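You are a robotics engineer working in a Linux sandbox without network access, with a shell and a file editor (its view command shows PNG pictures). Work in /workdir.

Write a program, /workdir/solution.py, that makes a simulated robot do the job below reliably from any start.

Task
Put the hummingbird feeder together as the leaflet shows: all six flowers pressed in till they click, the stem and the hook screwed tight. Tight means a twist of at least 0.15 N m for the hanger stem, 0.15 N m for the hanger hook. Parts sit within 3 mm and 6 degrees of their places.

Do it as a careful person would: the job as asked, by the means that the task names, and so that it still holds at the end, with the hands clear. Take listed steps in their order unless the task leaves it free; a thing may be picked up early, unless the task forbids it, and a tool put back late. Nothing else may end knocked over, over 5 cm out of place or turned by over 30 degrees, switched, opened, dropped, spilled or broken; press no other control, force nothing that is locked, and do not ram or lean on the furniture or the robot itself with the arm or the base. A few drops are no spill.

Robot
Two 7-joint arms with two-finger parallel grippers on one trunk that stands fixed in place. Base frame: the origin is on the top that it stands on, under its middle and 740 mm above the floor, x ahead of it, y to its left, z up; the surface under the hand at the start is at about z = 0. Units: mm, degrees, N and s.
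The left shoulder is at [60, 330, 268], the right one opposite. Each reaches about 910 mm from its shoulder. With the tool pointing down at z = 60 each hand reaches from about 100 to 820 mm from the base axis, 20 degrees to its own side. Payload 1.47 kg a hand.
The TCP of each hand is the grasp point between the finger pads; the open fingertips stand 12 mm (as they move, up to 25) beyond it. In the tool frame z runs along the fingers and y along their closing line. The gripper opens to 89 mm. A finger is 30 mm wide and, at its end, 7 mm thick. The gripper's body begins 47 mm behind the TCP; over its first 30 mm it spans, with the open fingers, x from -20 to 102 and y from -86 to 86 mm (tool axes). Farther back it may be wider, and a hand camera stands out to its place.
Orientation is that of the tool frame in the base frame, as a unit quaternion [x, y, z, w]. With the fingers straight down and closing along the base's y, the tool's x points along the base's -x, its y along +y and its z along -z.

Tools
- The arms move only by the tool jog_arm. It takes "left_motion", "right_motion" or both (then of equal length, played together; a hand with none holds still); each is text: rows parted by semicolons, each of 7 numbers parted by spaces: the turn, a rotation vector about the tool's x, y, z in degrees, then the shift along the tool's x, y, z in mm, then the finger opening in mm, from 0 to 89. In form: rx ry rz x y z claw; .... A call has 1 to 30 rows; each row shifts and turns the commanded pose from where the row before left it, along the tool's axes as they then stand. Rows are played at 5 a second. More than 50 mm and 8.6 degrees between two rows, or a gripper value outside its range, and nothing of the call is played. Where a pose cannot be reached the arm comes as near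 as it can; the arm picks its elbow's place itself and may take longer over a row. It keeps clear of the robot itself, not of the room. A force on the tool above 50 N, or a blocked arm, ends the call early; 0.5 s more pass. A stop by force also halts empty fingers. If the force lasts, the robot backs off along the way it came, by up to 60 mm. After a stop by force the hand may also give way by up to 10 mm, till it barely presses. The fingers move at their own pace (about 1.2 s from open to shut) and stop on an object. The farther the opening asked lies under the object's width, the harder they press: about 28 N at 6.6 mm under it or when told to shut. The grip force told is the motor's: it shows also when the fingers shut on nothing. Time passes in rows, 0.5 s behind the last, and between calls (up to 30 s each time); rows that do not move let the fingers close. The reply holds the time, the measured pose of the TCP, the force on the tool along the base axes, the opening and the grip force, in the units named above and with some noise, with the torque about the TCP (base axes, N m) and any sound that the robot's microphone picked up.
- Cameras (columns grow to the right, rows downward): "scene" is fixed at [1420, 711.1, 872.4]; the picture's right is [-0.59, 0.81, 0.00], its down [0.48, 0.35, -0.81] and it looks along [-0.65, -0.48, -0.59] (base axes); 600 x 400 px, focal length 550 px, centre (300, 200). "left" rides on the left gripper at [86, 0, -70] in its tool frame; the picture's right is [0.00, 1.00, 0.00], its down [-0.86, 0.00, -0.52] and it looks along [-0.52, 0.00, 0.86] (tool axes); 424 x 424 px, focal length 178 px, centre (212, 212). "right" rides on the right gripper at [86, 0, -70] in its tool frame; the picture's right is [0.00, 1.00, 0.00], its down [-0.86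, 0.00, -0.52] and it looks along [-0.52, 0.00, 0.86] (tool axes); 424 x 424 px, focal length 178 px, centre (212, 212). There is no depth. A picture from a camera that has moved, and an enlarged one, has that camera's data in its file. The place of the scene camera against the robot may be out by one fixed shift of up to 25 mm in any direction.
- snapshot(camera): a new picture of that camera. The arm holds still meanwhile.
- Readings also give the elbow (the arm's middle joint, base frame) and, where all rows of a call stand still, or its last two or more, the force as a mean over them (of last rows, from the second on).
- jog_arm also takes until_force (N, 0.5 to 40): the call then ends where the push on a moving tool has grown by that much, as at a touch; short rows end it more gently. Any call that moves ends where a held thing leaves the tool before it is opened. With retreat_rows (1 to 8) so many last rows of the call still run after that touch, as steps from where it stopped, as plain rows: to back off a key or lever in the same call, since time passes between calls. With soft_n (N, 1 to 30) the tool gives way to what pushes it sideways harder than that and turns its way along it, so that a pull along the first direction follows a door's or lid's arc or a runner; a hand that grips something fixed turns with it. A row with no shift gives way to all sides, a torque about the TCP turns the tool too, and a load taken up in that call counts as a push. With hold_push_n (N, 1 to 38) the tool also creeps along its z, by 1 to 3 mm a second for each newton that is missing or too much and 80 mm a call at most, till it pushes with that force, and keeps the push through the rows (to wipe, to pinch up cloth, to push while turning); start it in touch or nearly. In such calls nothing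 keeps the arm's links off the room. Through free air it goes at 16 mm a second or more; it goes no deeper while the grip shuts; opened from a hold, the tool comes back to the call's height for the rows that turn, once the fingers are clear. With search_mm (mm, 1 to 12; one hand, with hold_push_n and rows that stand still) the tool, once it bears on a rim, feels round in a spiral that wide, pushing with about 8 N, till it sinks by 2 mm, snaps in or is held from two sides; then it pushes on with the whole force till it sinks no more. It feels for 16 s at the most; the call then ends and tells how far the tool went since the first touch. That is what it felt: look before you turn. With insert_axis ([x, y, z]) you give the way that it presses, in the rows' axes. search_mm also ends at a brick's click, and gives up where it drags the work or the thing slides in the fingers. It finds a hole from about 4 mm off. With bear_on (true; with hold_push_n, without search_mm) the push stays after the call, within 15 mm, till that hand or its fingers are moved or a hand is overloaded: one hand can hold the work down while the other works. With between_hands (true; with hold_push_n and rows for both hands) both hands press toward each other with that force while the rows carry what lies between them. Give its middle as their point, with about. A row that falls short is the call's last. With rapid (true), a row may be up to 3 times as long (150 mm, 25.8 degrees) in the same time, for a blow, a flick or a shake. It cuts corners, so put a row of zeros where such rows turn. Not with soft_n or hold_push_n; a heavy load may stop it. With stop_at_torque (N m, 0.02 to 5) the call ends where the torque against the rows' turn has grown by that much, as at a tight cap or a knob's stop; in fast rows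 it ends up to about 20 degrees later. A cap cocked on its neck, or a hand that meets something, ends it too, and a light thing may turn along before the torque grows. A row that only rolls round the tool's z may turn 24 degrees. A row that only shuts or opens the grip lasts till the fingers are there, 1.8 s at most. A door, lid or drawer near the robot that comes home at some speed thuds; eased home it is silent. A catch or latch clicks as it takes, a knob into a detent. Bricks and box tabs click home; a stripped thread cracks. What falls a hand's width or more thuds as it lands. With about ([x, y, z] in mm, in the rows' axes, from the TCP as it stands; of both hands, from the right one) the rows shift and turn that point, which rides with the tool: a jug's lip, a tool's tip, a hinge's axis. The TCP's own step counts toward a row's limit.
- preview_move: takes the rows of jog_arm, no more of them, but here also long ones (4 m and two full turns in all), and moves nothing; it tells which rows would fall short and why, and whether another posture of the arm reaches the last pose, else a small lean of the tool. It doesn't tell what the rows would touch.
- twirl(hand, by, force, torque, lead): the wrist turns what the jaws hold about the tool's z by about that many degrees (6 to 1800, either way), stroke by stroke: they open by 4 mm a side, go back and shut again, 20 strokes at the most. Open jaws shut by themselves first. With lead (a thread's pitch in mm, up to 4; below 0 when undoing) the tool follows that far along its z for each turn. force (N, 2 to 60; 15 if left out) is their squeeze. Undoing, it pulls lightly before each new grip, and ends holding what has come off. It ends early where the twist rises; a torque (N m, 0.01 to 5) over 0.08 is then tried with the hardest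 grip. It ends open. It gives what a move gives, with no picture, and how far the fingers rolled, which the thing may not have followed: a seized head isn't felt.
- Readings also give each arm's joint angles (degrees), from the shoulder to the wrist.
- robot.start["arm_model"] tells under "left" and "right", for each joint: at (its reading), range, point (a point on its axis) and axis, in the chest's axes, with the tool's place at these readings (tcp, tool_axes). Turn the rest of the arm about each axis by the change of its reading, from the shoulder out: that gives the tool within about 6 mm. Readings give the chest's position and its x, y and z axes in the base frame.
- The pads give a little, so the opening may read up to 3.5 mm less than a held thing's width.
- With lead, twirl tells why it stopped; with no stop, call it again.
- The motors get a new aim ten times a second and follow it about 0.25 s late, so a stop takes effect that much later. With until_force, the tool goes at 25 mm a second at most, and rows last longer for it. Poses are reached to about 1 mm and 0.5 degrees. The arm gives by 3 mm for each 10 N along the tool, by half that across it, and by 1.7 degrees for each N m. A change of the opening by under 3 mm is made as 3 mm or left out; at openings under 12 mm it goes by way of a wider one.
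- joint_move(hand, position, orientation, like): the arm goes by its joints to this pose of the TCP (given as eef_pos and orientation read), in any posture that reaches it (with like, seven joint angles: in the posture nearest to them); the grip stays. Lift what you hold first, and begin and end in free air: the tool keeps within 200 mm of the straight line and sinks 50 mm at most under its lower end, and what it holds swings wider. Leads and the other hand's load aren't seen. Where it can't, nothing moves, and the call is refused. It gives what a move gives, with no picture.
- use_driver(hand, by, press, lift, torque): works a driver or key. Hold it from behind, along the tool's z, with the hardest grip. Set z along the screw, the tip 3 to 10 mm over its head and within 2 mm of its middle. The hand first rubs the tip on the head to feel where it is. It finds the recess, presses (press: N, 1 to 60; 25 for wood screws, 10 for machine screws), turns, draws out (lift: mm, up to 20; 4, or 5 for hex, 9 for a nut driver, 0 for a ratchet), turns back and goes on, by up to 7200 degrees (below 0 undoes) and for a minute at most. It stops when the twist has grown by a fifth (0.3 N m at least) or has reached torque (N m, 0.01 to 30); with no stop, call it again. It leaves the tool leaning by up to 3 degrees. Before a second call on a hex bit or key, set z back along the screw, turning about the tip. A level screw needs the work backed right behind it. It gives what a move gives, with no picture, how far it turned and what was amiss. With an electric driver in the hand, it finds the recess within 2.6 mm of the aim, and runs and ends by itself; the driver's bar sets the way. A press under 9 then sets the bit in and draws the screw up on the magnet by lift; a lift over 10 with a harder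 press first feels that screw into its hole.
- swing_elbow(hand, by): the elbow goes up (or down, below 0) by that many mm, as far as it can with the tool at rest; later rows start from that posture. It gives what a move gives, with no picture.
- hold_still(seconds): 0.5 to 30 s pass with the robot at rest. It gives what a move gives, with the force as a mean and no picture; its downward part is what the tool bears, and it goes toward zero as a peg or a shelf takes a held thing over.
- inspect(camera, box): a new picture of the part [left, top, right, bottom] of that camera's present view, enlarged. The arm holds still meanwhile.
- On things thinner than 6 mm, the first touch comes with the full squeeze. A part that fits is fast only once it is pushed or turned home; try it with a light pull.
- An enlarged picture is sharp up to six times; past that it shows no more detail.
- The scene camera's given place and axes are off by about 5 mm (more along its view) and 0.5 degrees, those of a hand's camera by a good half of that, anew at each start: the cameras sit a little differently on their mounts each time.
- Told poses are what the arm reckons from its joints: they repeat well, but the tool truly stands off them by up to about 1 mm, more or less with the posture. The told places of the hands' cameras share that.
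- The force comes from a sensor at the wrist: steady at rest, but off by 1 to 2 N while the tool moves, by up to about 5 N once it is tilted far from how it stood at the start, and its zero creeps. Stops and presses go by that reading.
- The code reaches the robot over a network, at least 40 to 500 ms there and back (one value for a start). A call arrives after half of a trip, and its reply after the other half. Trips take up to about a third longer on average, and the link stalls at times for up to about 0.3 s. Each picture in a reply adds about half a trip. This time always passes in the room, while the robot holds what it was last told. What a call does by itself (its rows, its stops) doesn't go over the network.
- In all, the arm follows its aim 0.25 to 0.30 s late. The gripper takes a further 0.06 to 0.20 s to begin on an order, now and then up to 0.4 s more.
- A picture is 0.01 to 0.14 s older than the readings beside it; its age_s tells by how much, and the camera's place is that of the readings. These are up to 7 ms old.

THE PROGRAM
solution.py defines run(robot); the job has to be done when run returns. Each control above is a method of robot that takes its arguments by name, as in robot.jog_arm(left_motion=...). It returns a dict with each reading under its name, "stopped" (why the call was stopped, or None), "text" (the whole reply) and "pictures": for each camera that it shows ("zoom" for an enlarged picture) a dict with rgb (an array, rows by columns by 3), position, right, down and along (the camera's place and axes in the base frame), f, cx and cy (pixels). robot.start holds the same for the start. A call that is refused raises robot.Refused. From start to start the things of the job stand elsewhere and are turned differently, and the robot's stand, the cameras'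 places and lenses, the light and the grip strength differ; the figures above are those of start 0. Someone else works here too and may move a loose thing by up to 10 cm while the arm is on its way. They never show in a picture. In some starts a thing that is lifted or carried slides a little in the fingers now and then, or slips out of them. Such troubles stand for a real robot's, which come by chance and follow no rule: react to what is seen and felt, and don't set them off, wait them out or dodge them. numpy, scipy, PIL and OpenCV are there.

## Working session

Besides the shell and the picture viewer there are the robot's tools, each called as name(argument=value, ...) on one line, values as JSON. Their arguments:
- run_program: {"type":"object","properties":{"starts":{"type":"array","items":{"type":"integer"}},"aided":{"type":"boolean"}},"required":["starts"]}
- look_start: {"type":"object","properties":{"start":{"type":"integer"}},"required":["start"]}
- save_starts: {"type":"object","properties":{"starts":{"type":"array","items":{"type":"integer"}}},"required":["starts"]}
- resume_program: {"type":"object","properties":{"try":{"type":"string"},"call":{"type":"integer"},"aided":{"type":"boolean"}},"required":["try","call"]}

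Start 0 reads:
time: 0.0
left_eef_pos: [414.7, 475.0, 282.0]
left_orientation: [0.0, 1.0, 0.0, 0.0]
left_force: [0.0, 0.0, 0.0]
left_ft_torque: [0.0, 0.0, 0.0]
left_grip_width: 88.9
left_finger_force: 0.1
left_joint angles: [-31.3, -18.6, 7.9, 126.6, 2.7, 71.8, 155.4]
left_elbow: [25.9, 301.0, 562.0]
right_eef_pos: [390.2, 33.7, 308.7]
right_orientation: [0.0, 1.0, 0.001, 0.001]
right_force: [0.0, 0.0, 0.0]
right_ft_torque: [0.0, 0.0, 0.0]
right_grip_width: 88.9
right_finger_force: 0.2
right_joint angles: [42.9, 2.2, 5.0, 101.1, -0.2, 76.6, -132.1]
right_elbow: [103.1, -283.1, 558.9]
chest position: [-0.1, 0.2, 268.1]
chest axes: [[1.0, -0.0002, 0.0], [0.0002, 1.0, 0.0], [0.0, 0.0, 1.0]]
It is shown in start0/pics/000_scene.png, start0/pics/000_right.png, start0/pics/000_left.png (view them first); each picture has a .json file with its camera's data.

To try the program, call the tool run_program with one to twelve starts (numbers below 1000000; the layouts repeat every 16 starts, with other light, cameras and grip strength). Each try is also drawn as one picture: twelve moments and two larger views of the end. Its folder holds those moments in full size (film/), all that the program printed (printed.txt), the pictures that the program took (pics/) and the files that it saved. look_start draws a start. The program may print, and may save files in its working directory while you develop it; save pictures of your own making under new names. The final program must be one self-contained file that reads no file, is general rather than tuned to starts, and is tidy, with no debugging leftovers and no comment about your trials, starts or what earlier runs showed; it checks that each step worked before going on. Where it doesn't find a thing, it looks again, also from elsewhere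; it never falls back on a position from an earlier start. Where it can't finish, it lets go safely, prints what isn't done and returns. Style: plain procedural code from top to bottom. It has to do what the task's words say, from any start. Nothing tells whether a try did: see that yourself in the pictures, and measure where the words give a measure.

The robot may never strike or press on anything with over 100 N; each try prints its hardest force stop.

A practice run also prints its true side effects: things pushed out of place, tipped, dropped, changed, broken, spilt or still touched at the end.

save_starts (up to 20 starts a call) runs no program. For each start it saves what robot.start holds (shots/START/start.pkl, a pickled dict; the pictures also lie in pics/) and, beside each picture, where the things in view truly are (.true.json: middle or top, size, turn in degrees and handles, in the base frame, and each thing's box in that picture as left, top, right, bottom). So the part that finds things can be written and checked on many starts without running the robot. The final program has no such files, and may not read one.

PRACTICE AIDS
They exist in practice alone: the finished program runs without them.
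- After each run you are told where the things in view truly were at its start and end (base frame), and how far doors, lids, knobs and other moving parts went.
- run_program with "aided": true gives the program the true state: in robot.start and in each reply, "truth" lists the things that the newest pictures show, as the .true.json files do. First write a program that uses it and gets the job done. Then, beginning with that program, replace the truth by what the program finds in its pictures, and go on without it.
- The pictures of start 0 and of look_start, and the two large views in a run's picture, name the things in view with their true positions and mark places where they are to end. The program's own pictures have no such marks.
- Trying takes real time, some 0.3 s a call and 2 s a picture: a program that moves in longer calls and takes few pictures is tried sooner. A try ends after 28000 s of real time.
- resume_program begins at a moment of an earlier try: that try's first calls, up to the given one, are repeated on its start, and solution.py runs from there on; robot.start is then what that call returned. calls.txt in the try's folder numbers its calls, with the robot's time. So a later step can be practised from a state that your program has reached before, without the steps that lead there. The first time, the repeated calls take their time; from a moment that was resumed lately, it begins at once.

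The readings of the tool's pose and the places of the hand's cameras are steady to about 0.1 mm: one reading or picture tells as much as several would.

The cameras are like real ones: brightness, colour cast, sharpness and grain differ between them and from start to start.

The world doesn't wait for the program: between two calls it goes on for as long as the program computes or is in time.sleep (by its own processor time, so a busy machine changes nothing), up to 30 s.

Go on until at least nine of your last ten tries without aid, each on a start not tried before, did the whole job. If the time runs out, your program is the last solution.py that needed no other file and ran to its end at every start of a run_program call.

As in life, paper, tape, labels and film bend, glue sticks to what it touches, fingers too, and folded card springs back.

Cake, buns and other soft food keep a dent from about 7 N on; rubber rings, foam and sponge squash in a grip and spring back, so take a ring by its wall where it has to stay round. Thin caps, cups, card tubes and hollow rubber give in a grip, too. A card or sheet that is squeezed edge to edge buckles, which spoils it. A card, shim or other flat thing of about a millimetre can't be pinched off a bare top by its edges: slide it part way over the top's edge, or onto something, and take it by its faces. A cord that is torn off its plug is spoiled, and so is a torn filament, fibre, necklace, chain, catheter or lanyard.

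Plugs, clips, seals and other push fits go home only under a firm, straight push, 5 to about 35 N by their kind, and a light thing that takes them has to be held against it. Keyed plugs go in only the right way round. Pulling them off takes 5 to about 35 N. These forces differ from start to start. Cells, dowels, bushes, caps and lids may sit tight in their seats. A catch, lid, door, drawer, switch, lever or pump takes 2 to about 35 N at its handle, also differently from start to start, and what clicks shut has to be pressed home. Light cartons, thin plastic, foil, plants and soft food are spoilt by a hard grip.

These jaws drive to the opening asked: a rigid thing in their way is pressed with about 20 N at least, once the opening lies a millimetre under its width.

```bash
cd /workdir; ls -laR . | head -50; cat start0/pics/*.json; nproc; free -g; python3 -V
```

```text
.:
total 16
drwxr-xr-x  4 agent agent 4096 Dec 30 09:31 .
drwxr-xr-x 22 root  root  4096 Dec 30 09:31 ..
drwxr-xr-x  2 agent agent 4096 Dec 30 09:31 pics
drwxr-xr-x  3 agent agent 4096 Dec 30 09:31 start0

./pics:
total 8
drwxr-xr-x 2 agent agent 4096 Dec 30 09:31 .
drwxr-xr-x 4 agent agent 4096 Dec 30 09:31 ..

./start0:
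total 12
drwxr-xr-x 3 agent agent 4096 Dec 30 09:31 .
drwxr-xr-x 4 agent agent 4096 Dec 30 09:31 ..
drwxr-xr-x 2 agent agent 4096 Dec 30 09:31 pics

./start0/pics:
total 992
drwxr-xr-x 2 agent agent   4096 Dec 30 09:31 .
drwxr-xr-x 3 agent agent   4096 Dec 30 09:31 ..
-rw-r--r-- 1 agent agent    189 Jan  1  1970 000_left.json
-rw-r--r-- 1 agent agent 275186 Jan  1  1970 000_left.png
-rw-r--r-- 1 agent agent    190 Jan  1  1970 000_right.json
-rw-r--r-- 1 agent agent 305691 Jan  1  1970 000_right.png
-rw-r--r-- 1 agent agent    196 Jan  1  1970 000_scene.json
-rw-r--r-- 1 agent agent 407318 Jan  1  1970 000_scene.png
{"position": [327.4, 475.6, 351.8], "right": [0.0001, 1.0, -0.0006], "down": [0.856, 0.0002, 0.517], "along": [0.517, -0.0006, -0.856], "f": 178.1, "cx": 212.0, "cy": 212.0, "age_s": 0.036}{"position": [303.0, 32.8, 377.9], "right": [0.0008, 1.0, 0.0007], "down": [0.8557, -0.001, 0.5175], "along": [0.5175, 0.0003, -0.8557], "f": 178.1, "cx": 212.0, "cy": 212.0, "age_s": 0.044}{"position": [1420.0, 711.1, 872.4], "right": [-0.5905, 0.8071, 0.0], "down": [0.4781, 0.3498, -0.8057], "along": [-0.6502, -0.4757, -0.5924], "f": 549.5, "cx": 300.0, "cy": 200.0, "age_s": 0.106}2
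               total        used        free      shared  buff/cache   available
Mem:               3           0           3           0           0           3
Swap:              0           0           0
Python 3.13.15
```

View /workdir/start0/pics/000_scene.png

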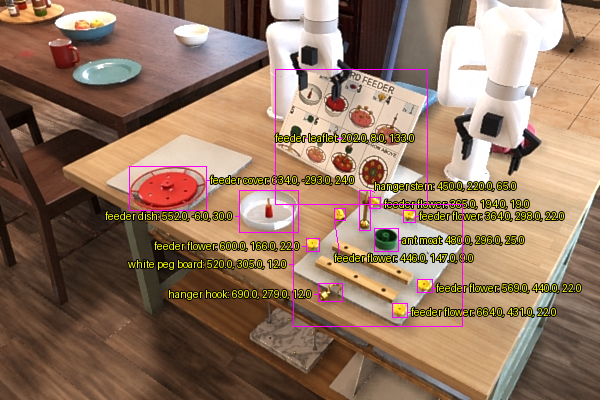

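View /workdir/start0/pics/000_right.png

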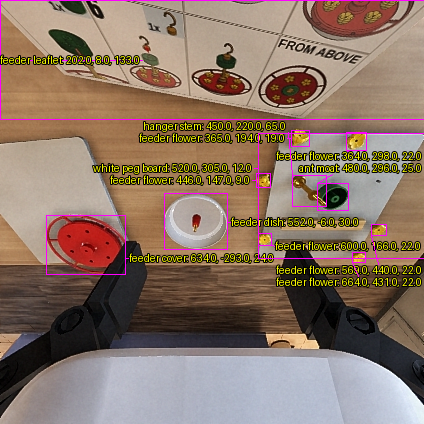

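View /workdir/start0/pics/000_left.png

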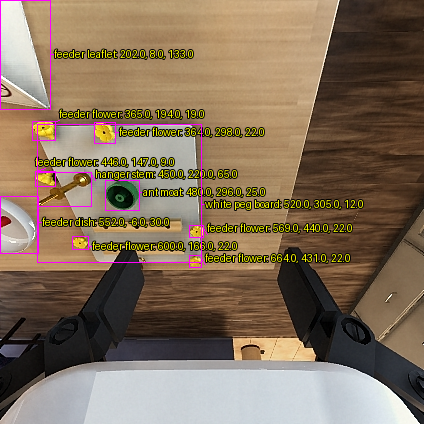

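save_starts(starts=[0,1,2,3,4,5,6,7,8,9,10,11,12,13,14,15])

```text
shots/0: start.pkl, pics/000_scene.true.json, pics/000_right.true.json, pics/000_left.true.json
shots/1: start.pkl, pics/000_scene.true.json, pics/000_right.true.json, pics/000_left.true.json
shots/2: start.pkl, pics/000_scene.true.json, pics/000_right.true.json, pics/000_left.true.json
shots/3: start.pkl, pics/000_scene.true.json, pics/000_right.true.json, pics/000_left.true.json
shots/4: start.pkl, pics/000_scene.true.json, pics/000_right.true.json, pics/000_left.true.json
shots/5: start.pkl, pics/000_scene.true.json, pics/000_right.true.json, pics/000_left.true.json
shots/6: start.pkl, pics/000_scene.true.json, pics/000_right.true.json, pics/000_left.true.json
shots/7: start.pkl, pics/000_scene.true.json, pics/000_right.true.json, pics/000_left.true.json
shots/8: start.pkl, pics/000_scene.true.json, pics/000_right.true.json, pics/000_left.true.json
shots/9: start.pkl, pics/000_scene.true.json, pics/000_right.true.json, pics/000_left.true.json
shots/10: start.pkl, pics/000_scene.true.json, pics/000_right.true.json, pics/000_left.true.json
shots/11: start.pkl, pics/000_scene.true.json, pics/000_right.true.json, pics/000_left.true.json
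shots/12: start.pkl, pics/000_scene.true.json, pics/000_right.true.json, pics/000_left.true.json
shots/13: start.pkl, pics/000_scene.true.json, pics/000_right.true.json, pics/000_left.true.json
shots/14: start.pkl, pics/000_scene.true.json, pics/000_right.true.json, pics/000_left.true.json
shots/15: start.pkl, pics/000_scene.true.json, pics/000_right.true.json, pics/000_left.true.json
```

look_start(start=1)

```text
time: 0.0
left_eef_pos: [535.6, 325.7, 246.8]
left_orientation: [0.001, 1.0, 0.001, -0.001]
left_force: [0.0, 0.0, 0.0]
left_ft_torque: [0.0, 0.0, 0.0]
left_grip_width: 88.8
left_finger_force: 0.0
left_joint angles: [101.5, -41.3, -81.1, 110.4, -41.5, 80.5, -148.5]
left_elbow: [147.9, 502.9, 493.1]
right_eef_pos: [372.4, -120.9, 338.4]
right_orientation: [0.0, 1.0, 0.0, 0.0]
right_force: [0.0, 0.0, 0.0]
right_ft_torque: [0.0, 0.0, 0.0]
right_grip_width: 88.8
right_finger_force: 0.0
right_joint angles: [61.5, -21.8, -22.4, 118.6, -8.2, 81.8, -138.3]
right_elbow: [47.0, -395.9, 558.0]
chest position: [0.1, 0.2, 268.1]
chest axes: [[1.0, -0.0002, 0.0], [0.0002, 1.0, 0.0], [0.0, 0.0, 1.0]]
pictures: runs/002_start1/pics/000_scene.png, runs/002_start1/pics/000_right.png, runs/002_start1/pics/000_left.png
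```

```bash
cd /workdir; cat shots/0/pics/000_scene.true.json; echo; python3 -c "
import pickle
d=pickle.load(open('shots/0/start.pkl','rb'))
for k,v in d.items():
    if k=='pictures':
        for c,p in v.items(): print(c,{a:(b.shape if hasattr(b,'shape') and a=='rgb' else b) for a,b in p.items()})
    else: print(k,repr(v))
"; pip list 2>/dev/null
```

```text
{"time_s": 0.0, "things": [{"name": "feeder dish", "centre": [552.0, -6.0, 30.0], "size": [150.0, 148.0, 60.0], "yaw": 171.0, "tilt": 0, "foot_top_z": [0.0, 60.0], "box": [239, 190, 298, 232]}, {"name": "feeder cover", "centre": [634.0, -293.0, 24.0], "size": [208.0, 207.0, 27.0], "yaw": 106.0, "tilt": 0, "foot_top_z": [10.0, 37.0], "box": [129, 166, 206, 210]}, {"name": "ant moat", "centre": [480.0, 296.0, 25.0], "size": [56.0, 56.0, 30.0], "yaw": 151.0, "tilt": 0, "foot_top_z": [10.0, 40.0], "box": [374, 228, 398, 251]}, {"name": "feeder flower", "centre": [600.0, 166.0, 22.0], "size": [29.0, 28.0, 23.0], "yaw": 27.0, "tilt": 0, "foot_top_z": [10.0, 33.0], "box": [306, 238, 319, 251]}, {"name": "feeder flower", "centre": [569.0, 440.0, 22.0], "size": [29.0, 28.0, 23.0], "yaw": 136.0, "tilt": 0, "foot_top_z": [10.0, 33.0], "box": [417, 279, 432, 292]}, {"name": "feeder flower", "centre": [364.0, 298.0, 22.0], "size": [29.0, 28.0, 23.0], "yaw": 148.0, "tilt": 0, "foot_top_z": [10.0, 33.0], "box": [403, 210, 415, 222]}, {"name": "feeder flower", "centre": [365.0, 194.0, 19.0], "size": [29.0, 28.0, 23.0], "yaw": 84.0, "tilt": 59, "foot_top_z": [1.0, 37.0], "box": [369, 197, 380, 208]}, {"name": "feeder flower", "centre": [446.0, 147.0, 9.0], "size": [29.0, 28.0, 23.0], "yaw": -106.0, "tilt": 58, "foot_top_z": [-13.0, 32.0], "box": [334, 208, 345, 220]}, {"name": "feeder flower", "centre": [664.0, 431.0, 22.0], "size":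 [29.0, 28.0, 23.0], "yaw": 134.0, "tilt": 0, "foot_top_z": [10.0, 33.0], "box": [392, 303, 407, 317]}, {"name": "hanger stem", "centre": [450.0, 220.0, 65.0], "size": [26.0, 25.0, 110.0], "yaw": 90.0, "tilt": 0, "foot_top_z": [10.0, 121.0], "box": [359, 190, 370, 230]}, {"name": "hanger hook", "centre": [690.0, 279.0, 12.0], "size": [31.0, 22.0, 54.0], "yaw": -108.0, "tilt": 87, "foot_top_z": [-1.0, 25.0], "box": [318, 283, 342, 301]}, {"name": "feeder leaflet", "centre": [202.0, 8.0, 133.0], "size": [420.0, 193.0, 265.0], "yaw": 81.0, "tilt": 0, "foot_top_z": [0.0, 265.0], "box": [275, 69, 427, 204]}, {"name": "white peg board", "centre": [520.0, 305.0, 12.0], "size": [280.0, 330.0, 24.0], "yaw": 90.0, "tilt": 0, "foot_top_z": [0.0, 24.0], "box": [293, 204, 462, 326]}]}
stopped None
text 'time: 0.0\nleft_eef_pos: [414.7, 475.0, 282.0]\nleft_orientation: [0.0, 1.0, 0.0, 0.0]\nleft_force: [0.0, 0.0, 0.0]\nleft_ft_torque: [0.0, 0.0, 0.0]\nleft_grip_width: 88.9\nleft_finger_force: 0.1\nleft_joint angles: [-31.3, -18.6, 7.9, 126.6, 2.7, 71.8, 155.4]\nleft_elbow: [25.9, 301.0, 562.0]\nright_eef_pos: [390.2, 33.7, 308.7]\nright_orientation: [0.0, 1.0, 0.001, 0.001]\nright_force: [0.0, 0.0, 0.0]\nright_ft_torque: [0.0, 0.0, 0.0]\nright_grip_width: 88.9\nright_finger_force: 0.2\nright_joint angles: [42.9, 2.2, 5.0, 101.1, -0.2, 76.6, -132.1]\nright_elbow: [103.1, -283.1, 558.9]\nchest position: [-0.1, 0.2, 268.1]\nchest axes: [[1.0, -0.0002, 0.0], [0.0002, 1.0, 0.0], [0.0, 0.0, 1.0]]'
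time 0.0
left_eef_pos [414.7, 475.0, 282.0]
left_orientation [0.0, 1.0, 0.0, 0.0]
left_force [0.0, 0.0, 0.0]
left_ft_torque [0.0, 0.0, 0.0]
left_grip_width 88.9
left_finger_force 0.1
left_joint angles [-31.3, -18.6, 7.9, 126.6, 2.7, 71.8, 155.4]
left_elbow [25.9, 301.0, 562.0]
right_eef_pos [390.2, 33.7, 308.7]
right_orientation [0.0, 1.0, 0.001, 0.001]
right_force [0.0, 0.0, 0.0]
right_ft_torque [0.0, 0.0, 0.0]
right_grip_width 88.9
right_finger_force 0.2
right_joint angles [42.9, 2.2, 5.0, 101.1, -0.2, 76.6, -132.1]
right_elbow [103.1, -283.1, 558.9]
chest position [-0.1, 0.2, 268.1]
chest axes [[1.0, -0.0002, 0.0], [0.0002, 1.0, 0.0], [0.0, 0.0, 1.0]]
scene {'position': array([1420. ,  711.1,  872.4]), 'right': array([-0.5905,  0.8071,  0.    ]), 'down': array([ 0.4781,  0.3498, -0.8057]), 'along': array([-0.6502, -0.4757, -0.5924]), 'f': 549.5, 'cx': 300.0, 'cy': 200.0, 'age_s': 0.106, 'rgb': (400, 600, 3)}
right {'position': array([303. ,  32.8, 377.9]), 'right': array([8.e-04, 1.e+00, 7.e-04]), 'down': array([ 0.8557, -0.001 ,  0.5175]), 'along': array([ 5.175e-01,  3.000e-04, -8.557e-01]), 'f': 178.1, 'cx': 212.0, 'cy': 212.0, 'age_s': 0.044, 'rgb': (424, 424, 3)}
left {'position': array([327.4, 475.6, 351.8]), 'right': array([ 1.e-04,  1.e+00, -6.e-04]), 'down': array([8.56e-01, 2.00e-04, 5.17e-01]), 'along': array([ 5.17e-01, -6.00e-04, -8.56e-01]), 'f': 178.1, 'cx': 212.0, 'cy': 212.0, 'age_s': 0.036, 'rgb': (424, 424, 3)}
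arm_model {'left': {'at': [-31.26, -18.6, 7.89, 126.64, 2.66, 71.79, 155.36], 'range': [[-175.0, 175.0], [-116.0, 118.0], [-175.0, 175.0], [-3.0, 181.0], [-175.0, 175.0], [-95.0, 178.0], [-175.0, 175.0]], 'point': [[60.0, 330.0, 0.0], [60.0, 330.0, 0.0], [-19.9, 281.5, 277.7], [26.0, 300.9, 294.3], [345.3, 443.2, 260.9], [345.3, 443.2, 260.9], [414.4, 474.9, 164.0]], 'axis': [[0.0, 0.0, -1.0], [-0.519, 0.8548, 0.0], [0.2726, 0.1655, -0.9478], [-0.4029, 0.9142, 0.0438], [-0.8637, -0.3956, 0.3122], [-0.4165, 0.9091, -0.0003], [-0.0004, 0.0001, 1.0]], 'slides': [False, False, False, False, False, False, False], 'tcp': [414.5, 474.9, 14.2], 'tool_axes': [[-1.0, 0.0004, -0.0004], [0.0004, 1.0, -0.0001], [0.0004, -0.0001, -1.0]]}, 'right': {'at': [42.9, 2.21, 4.97, 101.11, -0.19, 76.59, -132.06], 'range': [[-175.0, 175.0], [-116.0, 118.0], [-175.0, 175.0], [-3.0, 181.0], [-175.0, 175.0], [-95.0, 178.0], [-175.0, 175.0]], 'point': [[60.0, -330.0, 0.0], [60.0, -330.0, 0.0], [68.3, -322.3, 292.8], [103.5, -283.4, 290.8], [339.0, -23.0, 287.4], [339.0, -23.0, 287.4], [390.1, 33.5, 190.5]], 'axis': [[0.0, 0.0, 1.0], [-0.6807, 0.7325, 0.0], [0.0282, 0.0262, 0.9993], [-0.7415, 0.6709, 0.0033], [0.6523, 0.7222, -0.2301], [-0.7421, 0.6703, 0.0001], [0.0012, 0.0014, -1.0]], 'slides': [False, False, False, False, False, False, False], 'tcp': [390.3, 33.7, 40.7], 'tool_axes': [[-1.0, 0.0006, -0.0012], [0.0006, 1.0, 0.0014], [0.0012, 0.0014, -1.0]]}}
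```

View /workdir/runs/002_start1/pics/000_scene.png

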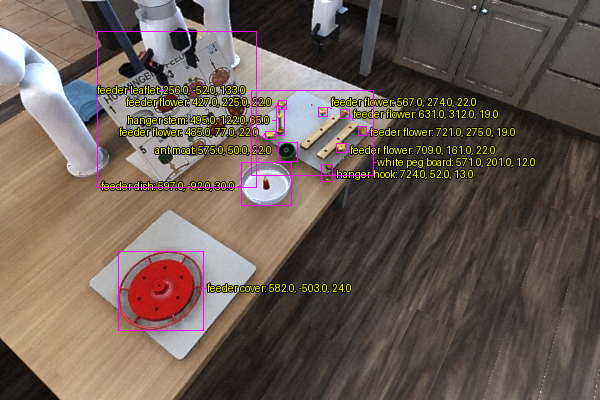

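```bash
cd /workdir; python3 - <<'E'
import json,pickle
for s in range(16):
    d=pickle.load(open(f'shots/{s}/start.pkl','rb'))
    T={}
    things=[]
    for c in ['scene','left','right']:
        for t in json.load(open(f'shots/{s}/pics/000_{c}.true.json'))['things']:
            k=(t['name'],tuple(t['centre']))
            if k not in T: T[k]=t
    print('==',s,'L',d['left_eef_pos'],'R',d['right_eef_pos'],'cam',d['pictures']['scene']['position'],d['pictures']['scene']['f'],d['pictures']['left']['f'],d['pictures']['right']['f'], d['chest position'])
    for k,t in T.items():
        print('   ',t['name'][:16].ljust(16),[int(x) for x in t['centre']],[int(x) for x in t['size']],int(t['yaw']),t['tilt'],t['foot_top_z'])
E
```

```text
== 0 L [414.7, 475.0, 282.0] R [390.2, 33.7, 308.7] cam [1420.   711.1  872.4] 549.5 178.1 178.1 [-0.1, 0.2, 268.1]
    feeder dish      [552, -6, 30] [150, 148, 60] 171 0 [0.0, 60.0]
    feeder cover     [634, -293, 24] [208, 207, 27] 106 0 [10.0, 37.0]
    ant moat         [480, 296, 25] [56, 56, 30] 151 0 [10.0, 40.0]
    feeder flower    [600, 166, 22] [29, 28, 23] 27 0 [10.0, 33.0]
    feeder flower    [569, 440, 22] [29, 28, 23] 136 0 [10.0, 33.0]
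    feeder flower    [364, 298, 22] [29, 28, 23] 148 0 [10.0, 33.0]
    feeder flower    [365, 194, 19] [29, 28, 23] 84 59 [1.0, 37.0]
    feeder flower    [446, 147, 9] [29, 28, 23] -106 58 [-13.0, 32.0]
    feeder flower    [664, 431, 22] [29, 28, 23] 134 0 [10.0, 33.0]
    hanger stem      [450, 220, 65] [26, 25, 110] 90 0 [10.0, 121.0]
    hanger hook      [690, 279, 12] [31, 22, 54] -108 87 [-1.0, 25.0]
    feeder leaflet   [202, 8, 133] [420, 193, 265] 81 0 [0.0, 265.0]
    white peg board  [520, 305, 12] [280, 330, 24] 90 0 [0.0, 24.0]
== 1 L [535.6, 325.7, 246.8] R [372.4, -120.9, 338.4] cam [1086.7 -612.7  890.1] 370.2 178.1 178.1 [0.1, 0.2, 268.1]
    feeder dish      [597, -92, 30] [150, 148, 60] -74 0 [0.0, 60.0]
    feeder cover     [582, -503, 24] [208, 207, 27] -114 0 [10.0, 37.0]
    ant moat         [575, 50, 22] [56, 56, 30] -79 22 [-4.0, 49.0]
    feeder flower    [485, 77, 22] [29, 28, 23] 67 0 [10.0, 33.0]
    feeder flower    [709, 161, 22] [29, 28, 23] -134 0 [10.0, 33.0]
    feeder flower    [567, 274, 22] [29, 28, 23] 147 0 [10.0, 33.0]
    feeder flower    [631, 312, 19] [29, 28, 23] -179 58 [2.0, 37.0]
    feeder flower    [427, 225, 22] [29, 28, 23] 122 0 [10.0, 33.0]
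    feeder flower    [721, 275, 19] [29, 28, 23] 67 58 [-3.0, 42.0]
    hanger stem      [495, 122, 65] [26, 25, 110] 85 0 [10.0, 121.0]
    hanger hook      [724, 52, 13] [31, 22, 54] 21 115 [-11.0, 37.0]
    white peg board  [571, 201, 12] [280, 330, 24] 85 0 [0.0, 24.0]
    feeder leaflet   [256, -52, 133] [420, 193, 265] 86 0 [0.0, 265.0]
== 2 L [406.2, 400.3, 345.6] R [389.6, -42.3, 317.8] cam [933.7 520.  844.5] 420.1 178.1 178.1 [-0.1, 0.1, 268.2]
    feeder dish      [578, -41, 30] [150, 148, 60] -88 0 [0.0, 60.0]
    feeder cover     [593, -281, 24] [208, 207, 27] 91 0 [10.0, 37.0]
    ant moat         [391, 405, 25] [56, 56, 30] 26 0 [10.0, 40.0]
    feeder flower    [598, 200, 19] [29, 28, 23] -96 58 [2.0, 37.0]
    feeder flower    [378, 231, 22] [29, 28, 23] -54 0 [10.0, 33.0]
    feeder flower    [682, 377, 22] [29, 28, 23] 163 0 [10.0, 33.0]
    feeder flower    [524, 197, 22] [29, 28, 23] -164 0 [10.0, 33.0]
    feeder flower    [521, 283, 22] [29, 28, 23] 103 0 [10.0, 33.0]
    feeder flower    [445, 298, 22] [29, 28, 23] 102 0 [10.0, 33.0]
    hanger stem      [451, 214, 65] [26, 25, 110] 89 0 [10.0, 121.0]
    hanger hook      [682, 441, 13] [31, 22, 54] -109 87 [-8.0, 33.0]
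    feeder leaflet   [199, 8, 133] [420, 193, 265] 80 0 [0.0, 265.0]
    white peg board  [522, 298, 12] [280, 330, 24] 89 0 [0.0, 24.0]
    white cutting bo [525, -334, 5] [280, 330, 10] 87 0 [0.0, 10.0]
== 3 L [389.5, 249.4, 300.9] R [427.1, -178.5, 277.4] cam [948.8 970.4 837.8] 549.5 178.1 178.1 [0.1, 0.0, 268.3]
    feeder dish      [640, -144, 30] [150, 148, 60] -128 0 [0.0, 60.0]
    feeder cover     [620, -444, 24] [208, 207, 27] 68 0 [10.0, 37.0]
    ant moat         [722, 264, 25] [56, 56, 30] 147 0 [10.0, 40.0]
    feeder flower    [685, 361, 9] [29, 28, 23] 53 58 [-12.0, 31.0]
    feeder flower    [701, 91, 22] [29, 28, 23] 177 0 [10.0, 33.0]
    feeder flower    [581, 293, 19] [29, 28, 23] 80 58 [2.0, 37.0]
    feeder flower    [565, 36, 9] [29, 28, 23] 86 58 [-12.0, 31.0]
    feeder flower    [391, 227, 9] [29, 28, 23] 46 58 [-13.0, 32.0]
    feeder flower    [430, 95, 22] [29, 28, 23] -28 0 [10.0, 33.0]
    hanger stem      [500, 120, 65] [26, 25, 110] 90 0 [10.0, 121.0]
    hanger hook      [644, 165, 18] [31, 22, 54] 171 101 [0.0, 36.0]
    feeder leaflet   [246, -152, 133] [420, 193, 265] 90 0 [0.0, 265.0]
    white peg board  [570, 205, 12] [280, 330, 24] 90 0 [0.0, 24.0]
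    white cutting bo [566, -434, 5] [280, 330, 10] 87 0 [0.0, 10.0]
== 4 L [387.5, 252.7, 342.3] R [444.2, -132.4, 286.4] cam [1358.5  509.9  934.1] 549.5 178.1 178.1 [0.1, -0.0, 268.0]
    feeder dish      [623, -178, 30] [150, 148, 60] 109 0 [0.0, 60.0]
    feeder cover     [548, -421, 24] [208, 207, 27] -81 0 [10.0, 37.0]
    ant moat         [569, 168, 25] [56, 56, 30] -2 0 [10.0, 40.0]
    feeder flower    [445, 169, 22] [29, 28, 23] -53 0 [10.0, 33.0]
    feeder flower    [575, 69, 22] [29, 28, 23] 83 0 [10.0, 33.0]
    feeder flower    [622, 268, 27] [29, 28, 23] -65 0 [15.0, 38.0]
    feeder flower    [566, 278, 22] [29, 28, 23] -175 0 [10.0, 33.0]
    feeder flower    [485, 276, 22] [29, 28, 23] 148 0 [10.0, 33.0]
    feeder flower    [455, 220, 22] [29, 28, 23] 3 0 [10.0, 33.0]
    hanger stem      [512, 112, 65] [26, 25, 110] 90 0 [10.0, 121.0]
    hanger hook      [639, 78, 18] [31, 22, 54] -76 101 [0.0, 36.0]
    feeder leaflet   [257, -168, 133] [420, 193, 265] 79 0 [0.0, 265.0]
    white peg board  [581, 197, 12] [280, 330, 24] 90 0 [0.0, 24.0]
== 5 L [361.7, 289.0, 334.8] R [461.5, -30.3, 344.0] cam [ 832.8 -655.5  870.7] 359.7 178.1 178.1 [-0.0, 0.0, 267.9]
    feeder dish      [489, -118, 30] [150, 148, 60] -78 0 [0.0, 60.0]
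    feeder cover     [431, -423, 24] [208, 207, 27] -120 0 [10.0, 37.0]
    ant moat         [407, 265, 25] [56, 56, 30] 10 0 [10.0, 40.0]
    feeder flower    [647, 208, 9] [29, 28, 23] -165 58 [-12.0, 31.0]
    feeder flower    [598, 336, 22] [29, 28, 23] -24 0 [10.0, 33.0]
    feeder flower    [347, 339, 22] [29, 28, 23] 25 0 [10.0, 33.0]
    feeder flower    [312, 129, 22] [29, 28, 23] -69 0 [10.0, 33.0]
    feeder flower    [477, 208, 22] [29, 28, 23] 74 0 [10.0, 33.0]
    feeder flower    [480, 80, 22] [29, 28, 23] -122 0 [10.0, 33.0]
    hanger stem      [398, 120, 65] [26, 25, 110] 88 0 [10.0, 121.0]
    hanger hook      [344, 234, 18] [31, 22, 54] 66 101 [0.0, 36.0]
    white peg board  [471, 203, 12] [280, 330, 24] 88 0 [0.0, 24.0]
    feeder leaflet   [173, -25, 133] [420, 193, 265] 88 0 [0.0, 265.0]
== 6 L [295.4, 654.4, 260.2] R [445.6, -125.1, 260.9] cam [926.7 960.2 758.1] 483.2 178.1 178.1 [-0.2, -0.1, 267.9]
    feeder dish      [530, -104, 30] [150, 148, 60] -105 0 [0.0, 60.0]
    feeder cover     [680, -356, 24] [208, 207, 27] -4 0 [10.0, 37.0]
    ant moat         [520, 173, 25] [56, 56, 30] -159 0 [10.0, 40.0]
    feeder flower    [637, 238, 19] [29, 28, 23] -75 58 [-2.0, 41.0]
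    feeder flower    [562, 308, 9] [29, 28, 23] -98 58 [-13.0, 32.0]
    feeder flower    [698, 325, 9] [29, 28, 23] 108 58 [-12.0, 31.0]
    feeder flower    [717, 226, 22] [29, 28, 23] 139 0 [10.0, 33.0]
    feeder flower    [413, 93, 22] [29, 28, 23] -79 0 [10.0, 33.0]
    feeder flower    [614, 35, 19] [29, 28, 23] -159 58 [-3.0, 42.0]
    hanger stem      [500, 70, 65] [26, 25, 110] 90 0 [10.0, 121.0]
    hanger hook      [423, 233, 17] [31, 22, 54] -179 102 [0.0, 35.0]
    feeder leaflet   [241, -78, 133] [420, 193, 265] 91 0 [0.0, 265.0]
    white cutting bo [574, -375, 5] [280, 330, 10] 91 0 [0.0, 10.0]
    white peg board  [570, 155, 12] [280, 330, 24] 90 0 [0.0, 24.0]
== 7 L [463.2, 304.0, 258.0] R [372.9, -119.5, 353.0] cam [1103.3  683.2 1051.8] 549.5 178.1 178.1 [0.1, 0.0, 267.9]
    feeder dish      [599, -149, 30] [150, 148, 60] 108 0 [0.0, 60.0]
    feeder cover     [507, -401, 24] [208, 207, 27] -93 0 [10.0, 37.0]
    ant moat         [540, 137, 25] [56, 56, 30] 150 0 [10.0, 40.0]
    feeder flower    [749, 300, 9] [29, 28, 23] -8 58 [-12.0, 31.0]
    feeder flower    [421, 198, 22] [29, 28, 23] -22 0 [10.0, 33.0]
    feeder flower    [712, 94, 19] [29, 28, 23] -85 58 [2.0, 37.0]
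    feeder flower    [650, 35, 22] [29, 28, 23] -110 0 [10.0, 33.0]
    feeder flower    [508, 240, 22] [29, 28, 23] 130 0 [10.0, 33.0]
    feeder flower    [634, 121, 22] [29, 28, 23] 161 0 [10.0, 33.0]
    hanger stem      [500, 60, 65] [26, 25, 110] 92 0 [10.0, 121.0]
    hanger hook      [432, 281, 13] [31, 22, 54] -7 85 [-1.0, 26.0]
    feeder leaflet   [256, -227, 133] [420, 193, 265] 90 0 [0.0, 265.0]
    white peg board  [567, 147, 12] [280, 330, 24] 92 0 [0.0, 24.0]
== 8 L [378.4, 266.5, 351.7] R [383.6, -78.6, 317.6] cam [1124.5 -865.3 1070.1] 491.4 178.1 178.1 [0.1, -0.1, 268.0]
    feeder dish      [557, -72, 30] [150, 148, 60] 28 0 [0.0, 60.0]
    feeder cover     [576, -442, 24] [208, 207, 27] 86 0 [10.0, 37.0]
    ant moat         [620, 108, 22] [56, 56, 30] 23 22 [-5.0, 50.0]
    feeder flower    [537, 274, 22] [29, 28, 23] 100 0 [10.0, 33.0]
    feeder flower    [398, 113, 22] [29, 28, 23] 153 0 [10.0, 33.0]
    feeder flower    [525, 403, 9] [29, 28, 23] -65 58 [-12.0, 31.0]
    feeder flower    [443, 246, 22] [29, 28, 23] 83 0 [10.0, 33.0]
    feeder flower    [423, 182, 22] [29, 28, 23] -11 0 [10.0, 33.0]
    feeder flower    [687, 139, 22] [29, 28, 23] -67 0 [10.0, 33.0]
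    hanger stem      [469, 158, 65] [26, 25, 110] 96 0 [10.0, 121.0]
    hanger hook      [387, 333, 18] [31, 22, 54] -98 101 [0.0, 36.0]
    feeder leaflet   [206, 57, 133] [420, 193, 265] 86 0 [0.0, 265.0]
    white peg board  [531, 249, 12] [280, 330, 24] 96 0 [0.0, 24.0]
    white cutting bo [544, -352, 5] [280, 330, 10] 90 0 [0.0, 10.0]
== 9 L [396.2, 239.4, 288.1] R [451.4, -103.1, 252.0] cam [1072.8 -884.8 1024.3] 538.0 178.1 178.1 [0.0, -0.3, 267.9]
    feeder dish      [588, -141, 30] [150, 148, 60] 0 0 [0.0, 60.0]
    feeder cover     [608, -365, 24] [208, 207, 27] -71 0 [10.0, 37.0]
    ant moat         [488, 142, 25] [56, 56, 30] 70 0 [10.0, 40.0]
    feeder flower    [420, 139, 22] [29, 28, 23] -15 0 [10.0, 33.0]
    feeder flower    [749, 137, 9] [29, 28, 23] -56 58 [-8.0, 27.0]
    feeder flower    [555, 161, 19] [29, 28, 23] 132 58 [-3.0, 42.0]
    feeder flower    [448, 28, 22] [29, 28, 23] -71 0 [10.0, 33.0]
    feeder flower    [413, 191, 22] [29, 28, 23] 64 0 [10.0, 33.0]
    feeder flower    [658, 227, 22] [29, 28, 23] 62 0 [10.0, 33.0]
    hanger stem      [500, 20, 65] [26, 25, 110] 90 0 [10.0, 121.0]
    hanger hook      [490, 246, 12] [31, 22, 54] -52 86 [-1.0, 26.0]
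    feeder leaflet   [259, -148, 133] [420, 193, 265] 92 0 [0.0, 265.0]
    white peg board  [570, 105, 12] [280, 330, 24] 90 0 [0.0, 24.0]
== 10 L [413.3, 368.9, 270.8] R [383.7, -78.1, 319.7] cam [ 962.4 -742.   629.9] 392.4 178.1 178.1 [0.1, -0.0, 268.2]
    feeder dish      [498, -48, 30] [150, 148, 60] 5 0 [0.0, 60.0]
    feeder cover     [691, -315, 24] [208, 207, 27] 163 0 [10.0, 37.0]
    ant moat         [646, 72, 25] [56, 56, 30] -15 0 [10.0, 40.0]
    feeder flower    [721, 132, 22] [29, 28, 23] -117 0 [10.0, 33.0]
    feeder flower    [381, 214, 9] [29, 28, 23] -149 58 [-12.0, 31.0]
    feeder flower    [717, 206, 22] [29, 28, 23] -16 0 [10.0, 33.0]
    feeder flower    [449, 298, 22] [29, 28, 23] -48 0 [10.0, 33.0]
    feeder flower    [764, 310, 9] [29, 28, 23] 104 58 [-8.0, 27.0]
    feeder flower    [578, 353, 14] [29, 28, 23] -129 88 [-5.0, 32.0]
    hanger stem      [500, 120, 65] [26, 25, 110] 90 0 [10.0, 121.0]
    hanger hook      [567, 194, 18] [31, 22, 54] 19 101 [0.0, 36.0]
    feeder leaflet   [274, -125, 133] [420, 193, 265] 89 0 [0.0, 265.0]
    white peg board  [570, 205, 12] [280, 330, 24] 90 0 [0.0, 24.0]
== 11 L [423.3, 511.3, 340.9] R [461.4, 36.4, 263.6] cam [ 938.6 1044.2  950. ] 549.5 178.1 178.1 [0.1, -0.1, 267.8]
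    feeder dish      [520, -37, 30] [150, 148, 60] -144 0 [0.0, 60.0]
    feeder cover     [492, -410, 24] [208, 207, 27] -121 0 [10.0, 37.0]
    ant moat         [501, 434, 25] [56, 56, 30] -77 0 [10.0, 40.0]
    feeder flower    [631, 192, 22] [29, 28, 23] -66 0 [10.0, 33.0]
    feeder flower    [659, 284, 22] [29, 28, 23] -90 0 [10.0, 33.0]
    feeder flower    [384, 345, 22] [29, 28, 23] -168 0 [10.0, 33.0]
    feeder flower    [532, 355, 22] [29, 28, 23] 149 0 [10.0, 33.0]
    feeder flower    [711, 171, 9] [29, 28, 23] 108 58 [-13.0, 32.0]
    feeder flower    [617, 458, 9] [29, 28, 23] 59 58 [-8.0, 27.0]
    hanger stem      [452, 221, 65] [26, 25, 110] 91 0 [10.0, 121.0]
    hanger hook      [413, 437, 13] [31, 22, 54] -21 84 [-2.0, 28.0]
    feeder leaflet   [228, -27, 133] [420, 193, 265] 92 0 [0.0, 265.0]
    white peg board  [521, 307, 12] [280, 330, 24] 91 0 [0.0, 24.0]
== 12 L [389.2, 250.7, 345.1] R [378.0, -102.5, 332.0] cam [1374.6  571.9  875.4] 549.5 178.1 178.1 [-0.2, 0.3, 267.9]
    feeder dish      [510, -106, 30] [150, 148, 60] -12 0 [0.0, 60.0]
    feeder cover     [552, -496, 24] [208, 207, 27] -145 0 [10.0, 37.0]
    ant moat         [391, 152, 23] [56, 56, 30] 59 23 [-6.0, 51.0]
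    feeder flower    [724, 68, 22] [29, 28, 23] 143 0 [10.0, 33.0]
    feeder flower    [542, 278, 22] [29, 28, 23] -85 0 [10.0, 33.0]
    feeder flower    [684, 290, 22] [29, 28, 23] 107 0 [10.0, 33.0]
    feeder flower    [558, 193, 22] [29, 28, 23] 82 0 [10.0, 33.0]
    feeder flower    [725, 157, 22] [29, 28, 23] 15 0 [10.0, 33.0]
    feeder flower    [430, 248, 22] [29, 28, 23] 24 0 [10.0, 33.0]
    hanger stem      [493, 73, 65] [26, 25, 110] 89 0 [10.0, 121.0]
    hanger hook      [489, 124, 18] [31, 22, 54] -33 101 [0.0, 36.0]
    feeder leaflet   [269, -175, 133] [420, 193, 265] 87 0 [0.0, 265.0]
    white peg board  [565, 157, 12] [280, 330, 24] 89 0 [0.0, 24.0]
== 13 L [402.2, 228.8, 324.8] R [364.8, -143.1, 318.0] cam [1058.6  565.1  632.4] 487.0 178.1 178.1 [0.0, -0.1, 268.1]
    feeder dish      [594, -154, 30] [150, 148, 60] 51 0 [0.0, 60.0]
    feeder cover     [609, -408, 24] [208, 207, 27] 163 0 [10.0, 37.0]
    ant moat         [725, 85, 25] [56, 56, 30] -96 0 [10.0, 40.0]
    feeder flower    [431, 129, 22] [29, 28, 23] 32 0 [10.0, 33.0]
    feeder flower    [439, 47, 22] [29, 28, 23] 15 0 [10.0, 33.0]
    feeder flower    [707, 261, 19] [29, 28, 23] 112 58 [2.0, 37.0]
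    feeder flower    [638, 215, 22] [29, 28, 23] -152 0 [10.0, 33.0]
    feeder flower    [561, 48, 22] [29, 28, 23] 24 0 [10.0, 33.0]
    feeder flower    [654, 312, 9] [29, 28, 23] 145 56 [-11.0, 30.0]
    hanger stem      [497, 78, 65] [26, 25, 110] 89 0 [10.0, 121.0]
    hanger hook      [531, 143, 18] [31, 22, 54] 11 101 [0.0, 36.0]
    feeder leaflet   [263, -181, 133] [420, 193, 265] 91 0 [0.0, 265.0]
    white peg board  [568, 163, 12] [280, 330, 24] 89 0 [0.0, 24.0]
== 14 L [408.4, 217.7, 309.8] R [481.1, -98.4, 306.7] cam [1076.7  491.9  765.4] 473.2 178.1 178.1 [-0.3, -0.1, 268.0]
    feeder dish      [604, -134, 30] [150, 148, 60] -19 0 [0.0, 60.0]
    feeder cover     [591, -427, 24] [208, 207, 27] -139 0 [10.0, 37.0]
    ant moat         [413, 294, 25] [56, 56, 30] -109 0 [10.0, 40.0]
    feeder flower    [731, 239, 22] [29, 28, 23] 14 0 [10.0, 33.0]
    feeder flower    [580, 63, 19] [29, 28, 23] -89 58 [-3.0, 42.0]
    feeder flower    [648, 190, 19] [29, 28, 23] 26 58 [-2.0, 41.0]
    feeder flower    [449, -13, 9] [29, 28, 23] 169 58 [-13.0, 32.0]
    feeder flower    [758, 176, 9] [29, 28, 23] 61 58 [-13.0, 32.0]
    feeder flower    [676, 275, 22] [29, 28, 23] 166 0 [10.0, 33.0]
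    hanger stem      [500, 70, 65] [26, 25, 110] 90 0 [10.0, 121.0]
    hanger hook      [509, 289, 15] [31, 22, 54] 158 109 [-7.0, 36.0]
    feeder leaflet   [250, -211, 133] [420, 193, 265] 100 0 [0.0, 265.0]
    white peg board  [570, 155, 12] [280, 330, 24] 90 0 [0.0, 24.0]
    white cutting bo [591, -397, 5] [280, 330, 10] 92 0 [0.0, 10.0]
== 15 L [352.5, 171.0, 323.5] R [433.8, -161.7, 245.9] cam [1033.   262.3  961.7] 370.3 178.1 178.1 [-0.3, -0.3, 268.0]
    feeder dish      [533, -186, 30] [150, 148, 60] -14 0 [0.0, 60.0]
    feeder cover     [681, -499, 24] [208, 207, 27] -81 0 [10.0, 37.0]
    ant moat         [712, 307, 22] [56, 56, 30] -71 20 [-4.0, 48.0]
    feeder flower    [449, 95, 22] [29, 28, 23] -47 0 [10.0, 33.0]
    feeder flower    [600, 27, 22] [29, 28, 23] -106 0 [10.0, 33.0]
    feeder flower    [700, 43, 19] [29, 28, 23] -38 58 [-2.0, 41.0]
    feeder flower    [494, 180, 22] [29, 28, 23] 15 0 [10.0, 33.0]
    feeder flower    [468, 311, 9] [29, 28, 23] 7 58 [-13.0, 32.0]
    feeder flower    [514, 128, 22] [29, 28, 23] 100 0 [10.0, 33.0]
    hanger stem      [500, 70, 65] [26, 25, 110] 90 0 [10.0, 121.0]
    hanger hook      [714, 188, 18] [31, 22, 54] 10 101 [0.0, 36.0]
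    feeder leaflet   [253, -197, 133] [420, 193, 265] 84 0 [0.0, 265.0]
    white peg board  [570, 155, 12] [280, 330, 24] 90 0 [0.0, 24.0]
    white cutting bo [583, -481, 5] [280, 330, 10] 92 0 [0.0, 10.0]
```

```bash
cd /workdir; mkdir -p v; python3 - <<'E'
import pickle,numpy as np
from PIL import Image
for g in range(2):
    im=Image.new('RGB',(1800,1200))
    for i in range(8):
        s=g*8+i
        d=pickle.load(open(f'shots/{s}/start.pkl','rb'))
        im.paste(Image.fromarray(d['pictures']['scene']['rgb']),((i%3)*600,(i//3)*400))
    im.save(f'v/sc{g}.png')
E
```

```text
(no output)
```

View /workdir/v/sc0.png

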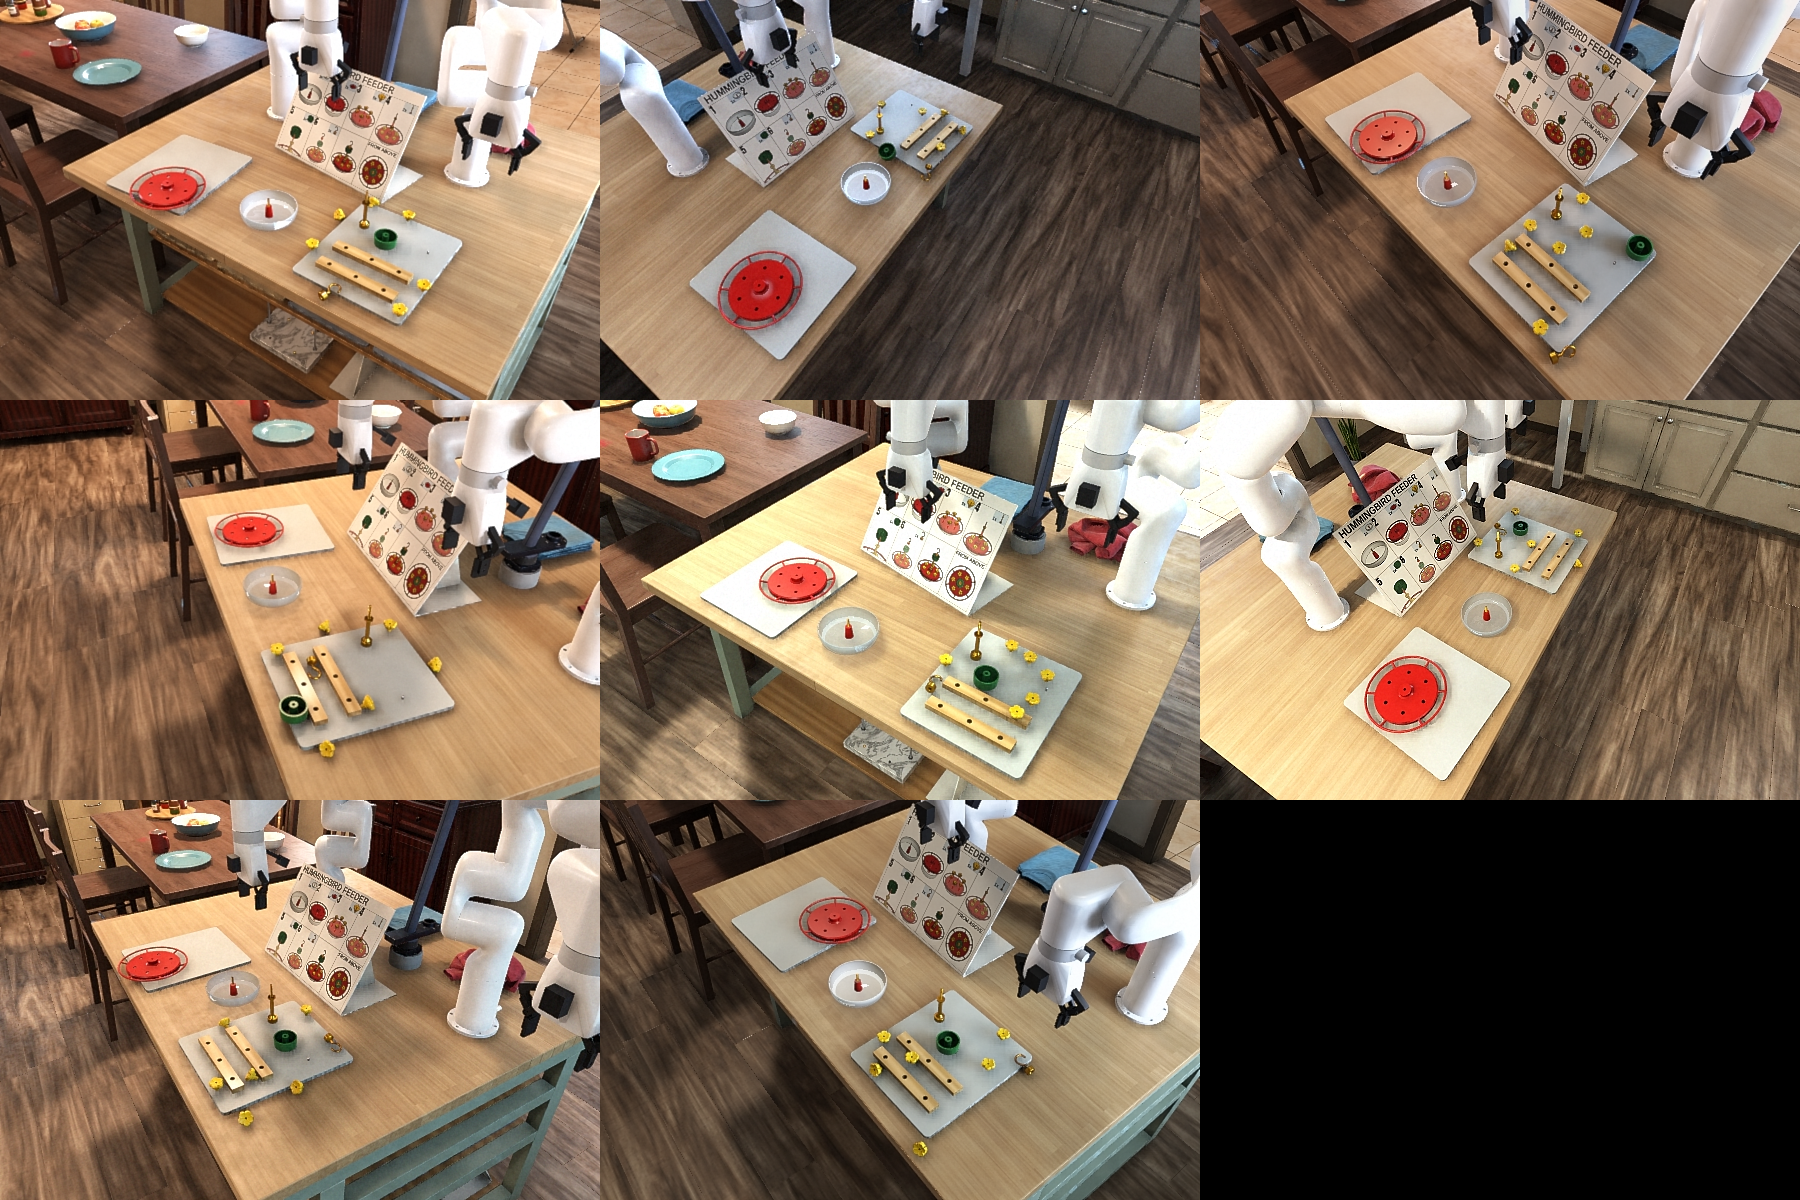

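```bash
cd /workdir; cat > lib0.py <<'E'
import numpy as np
from scipy.spatial.transform import Rotation as Rot
from PIL import Image
import json
DOWN=np.array([[-1.,0,0],[0,1,0],[0,0,-1]])
S={}
def note(r):
    S['r']=r
    return r
def pose(h):
    r=S['r']; return np.array(r[h+'_eef_pos']),Rot.from_quat(r[h+'_orientation']).as_matrix()
def rz(d): return Rot.from_euler('z',d,degrees=True).as_matrix()
def rows(p0,R0,p1,R1,claw,step=45,turn=8):
    rv=Rot.from_matrix(R0.T@R1).as_rotvec()
    n=int(max(1,np.ceil(np.linalg.norm(p1-p0)/step),np.ceil(np.degrees(np.linalg.norm(rv))/turn)))
    out=[];R=R0
    for i in range(n):
        d=R.T@(p1-p0)/n
        out.append(list(np.degrees(rv)/n)+list(d)+[claw]); R=R@Rot.from_rotvec(rv/n).as_matrix()
    return out
def txt(rs): return '; '.join(' '.join('%.3f'%x for x in r) for r in rs)
def go(robot,h,p,R,claw=89,**k):
    p0,R0=pose(h)
    rs=rows(p0,R0,np.array(p,float),R,claw)
    for i in range(0,len(rs),30):
        r=note(robot.jog_arm(**{h+'_motion':txt(rs[i:i+30])},**k))
    return r
def proj(pic,P):
    d=np.array(P,float)-pic['position']; z=d@pic['along']
    return np.array([pic['cx']+pic['f']*(d@pic['right'])/z,pic['cy']+pic['f']*(d@pic['down'])/z])
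def zoom(robot,cam,c,half):
    box=[int(c[0]-half),int(c[1]-half),int(c[0]+half),int(c[1]+half)]
    r=robot.inspect(camera=cam,box=box)
    p=r['pictures']['zoom']; print(box,p['rgb'].shape,p['f'],p['cx'],p['cy'],r['time'] if 'time' in r else None)
    return p
E
cat lib0.py > solution.py; cat >> solution.py <<'E'
def run(robot):
    note(robot.start)
    print(robot.start.keys())
    print(robot.start.get('truth'))
    r=go(robot,'right',[500,-330,300],DOWN)
    print(r['text']); print(r.keys()); print(r['pictures'].keys())
    r=robot.inspect(camera='scene',box=[270,60,440,210]); print(r['text']); print(r.keys())
    r=robot.inspect(camera='scene',box=[290,60,370,140])
    r=robot.inspect(camera='scene',box=[350,80,430,160])
    r=robot.inspect(camera='scene',box=[270,110,350,190])
    r=robot.inspect(camera='scene',box=[330,125,410,205])
    r=robot.inspect(camera='scene',box=[120,150,220,220])
    r=robot.inspect(camera='scene',box=[230,180,310,240])
    r=robot.inspect(camera='scene',box=[325,185,405,255])
    r=robot.inspect(camera='scene',box=[300,270,360,310])
    r=go(robot,'right',[620,0,200],rz(180)@DOWN if False else DOWN)
    print(r['text'])
    r=robot.snapshot(camera='right'); print(r['text'])
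E
```

```text
(no output)
```

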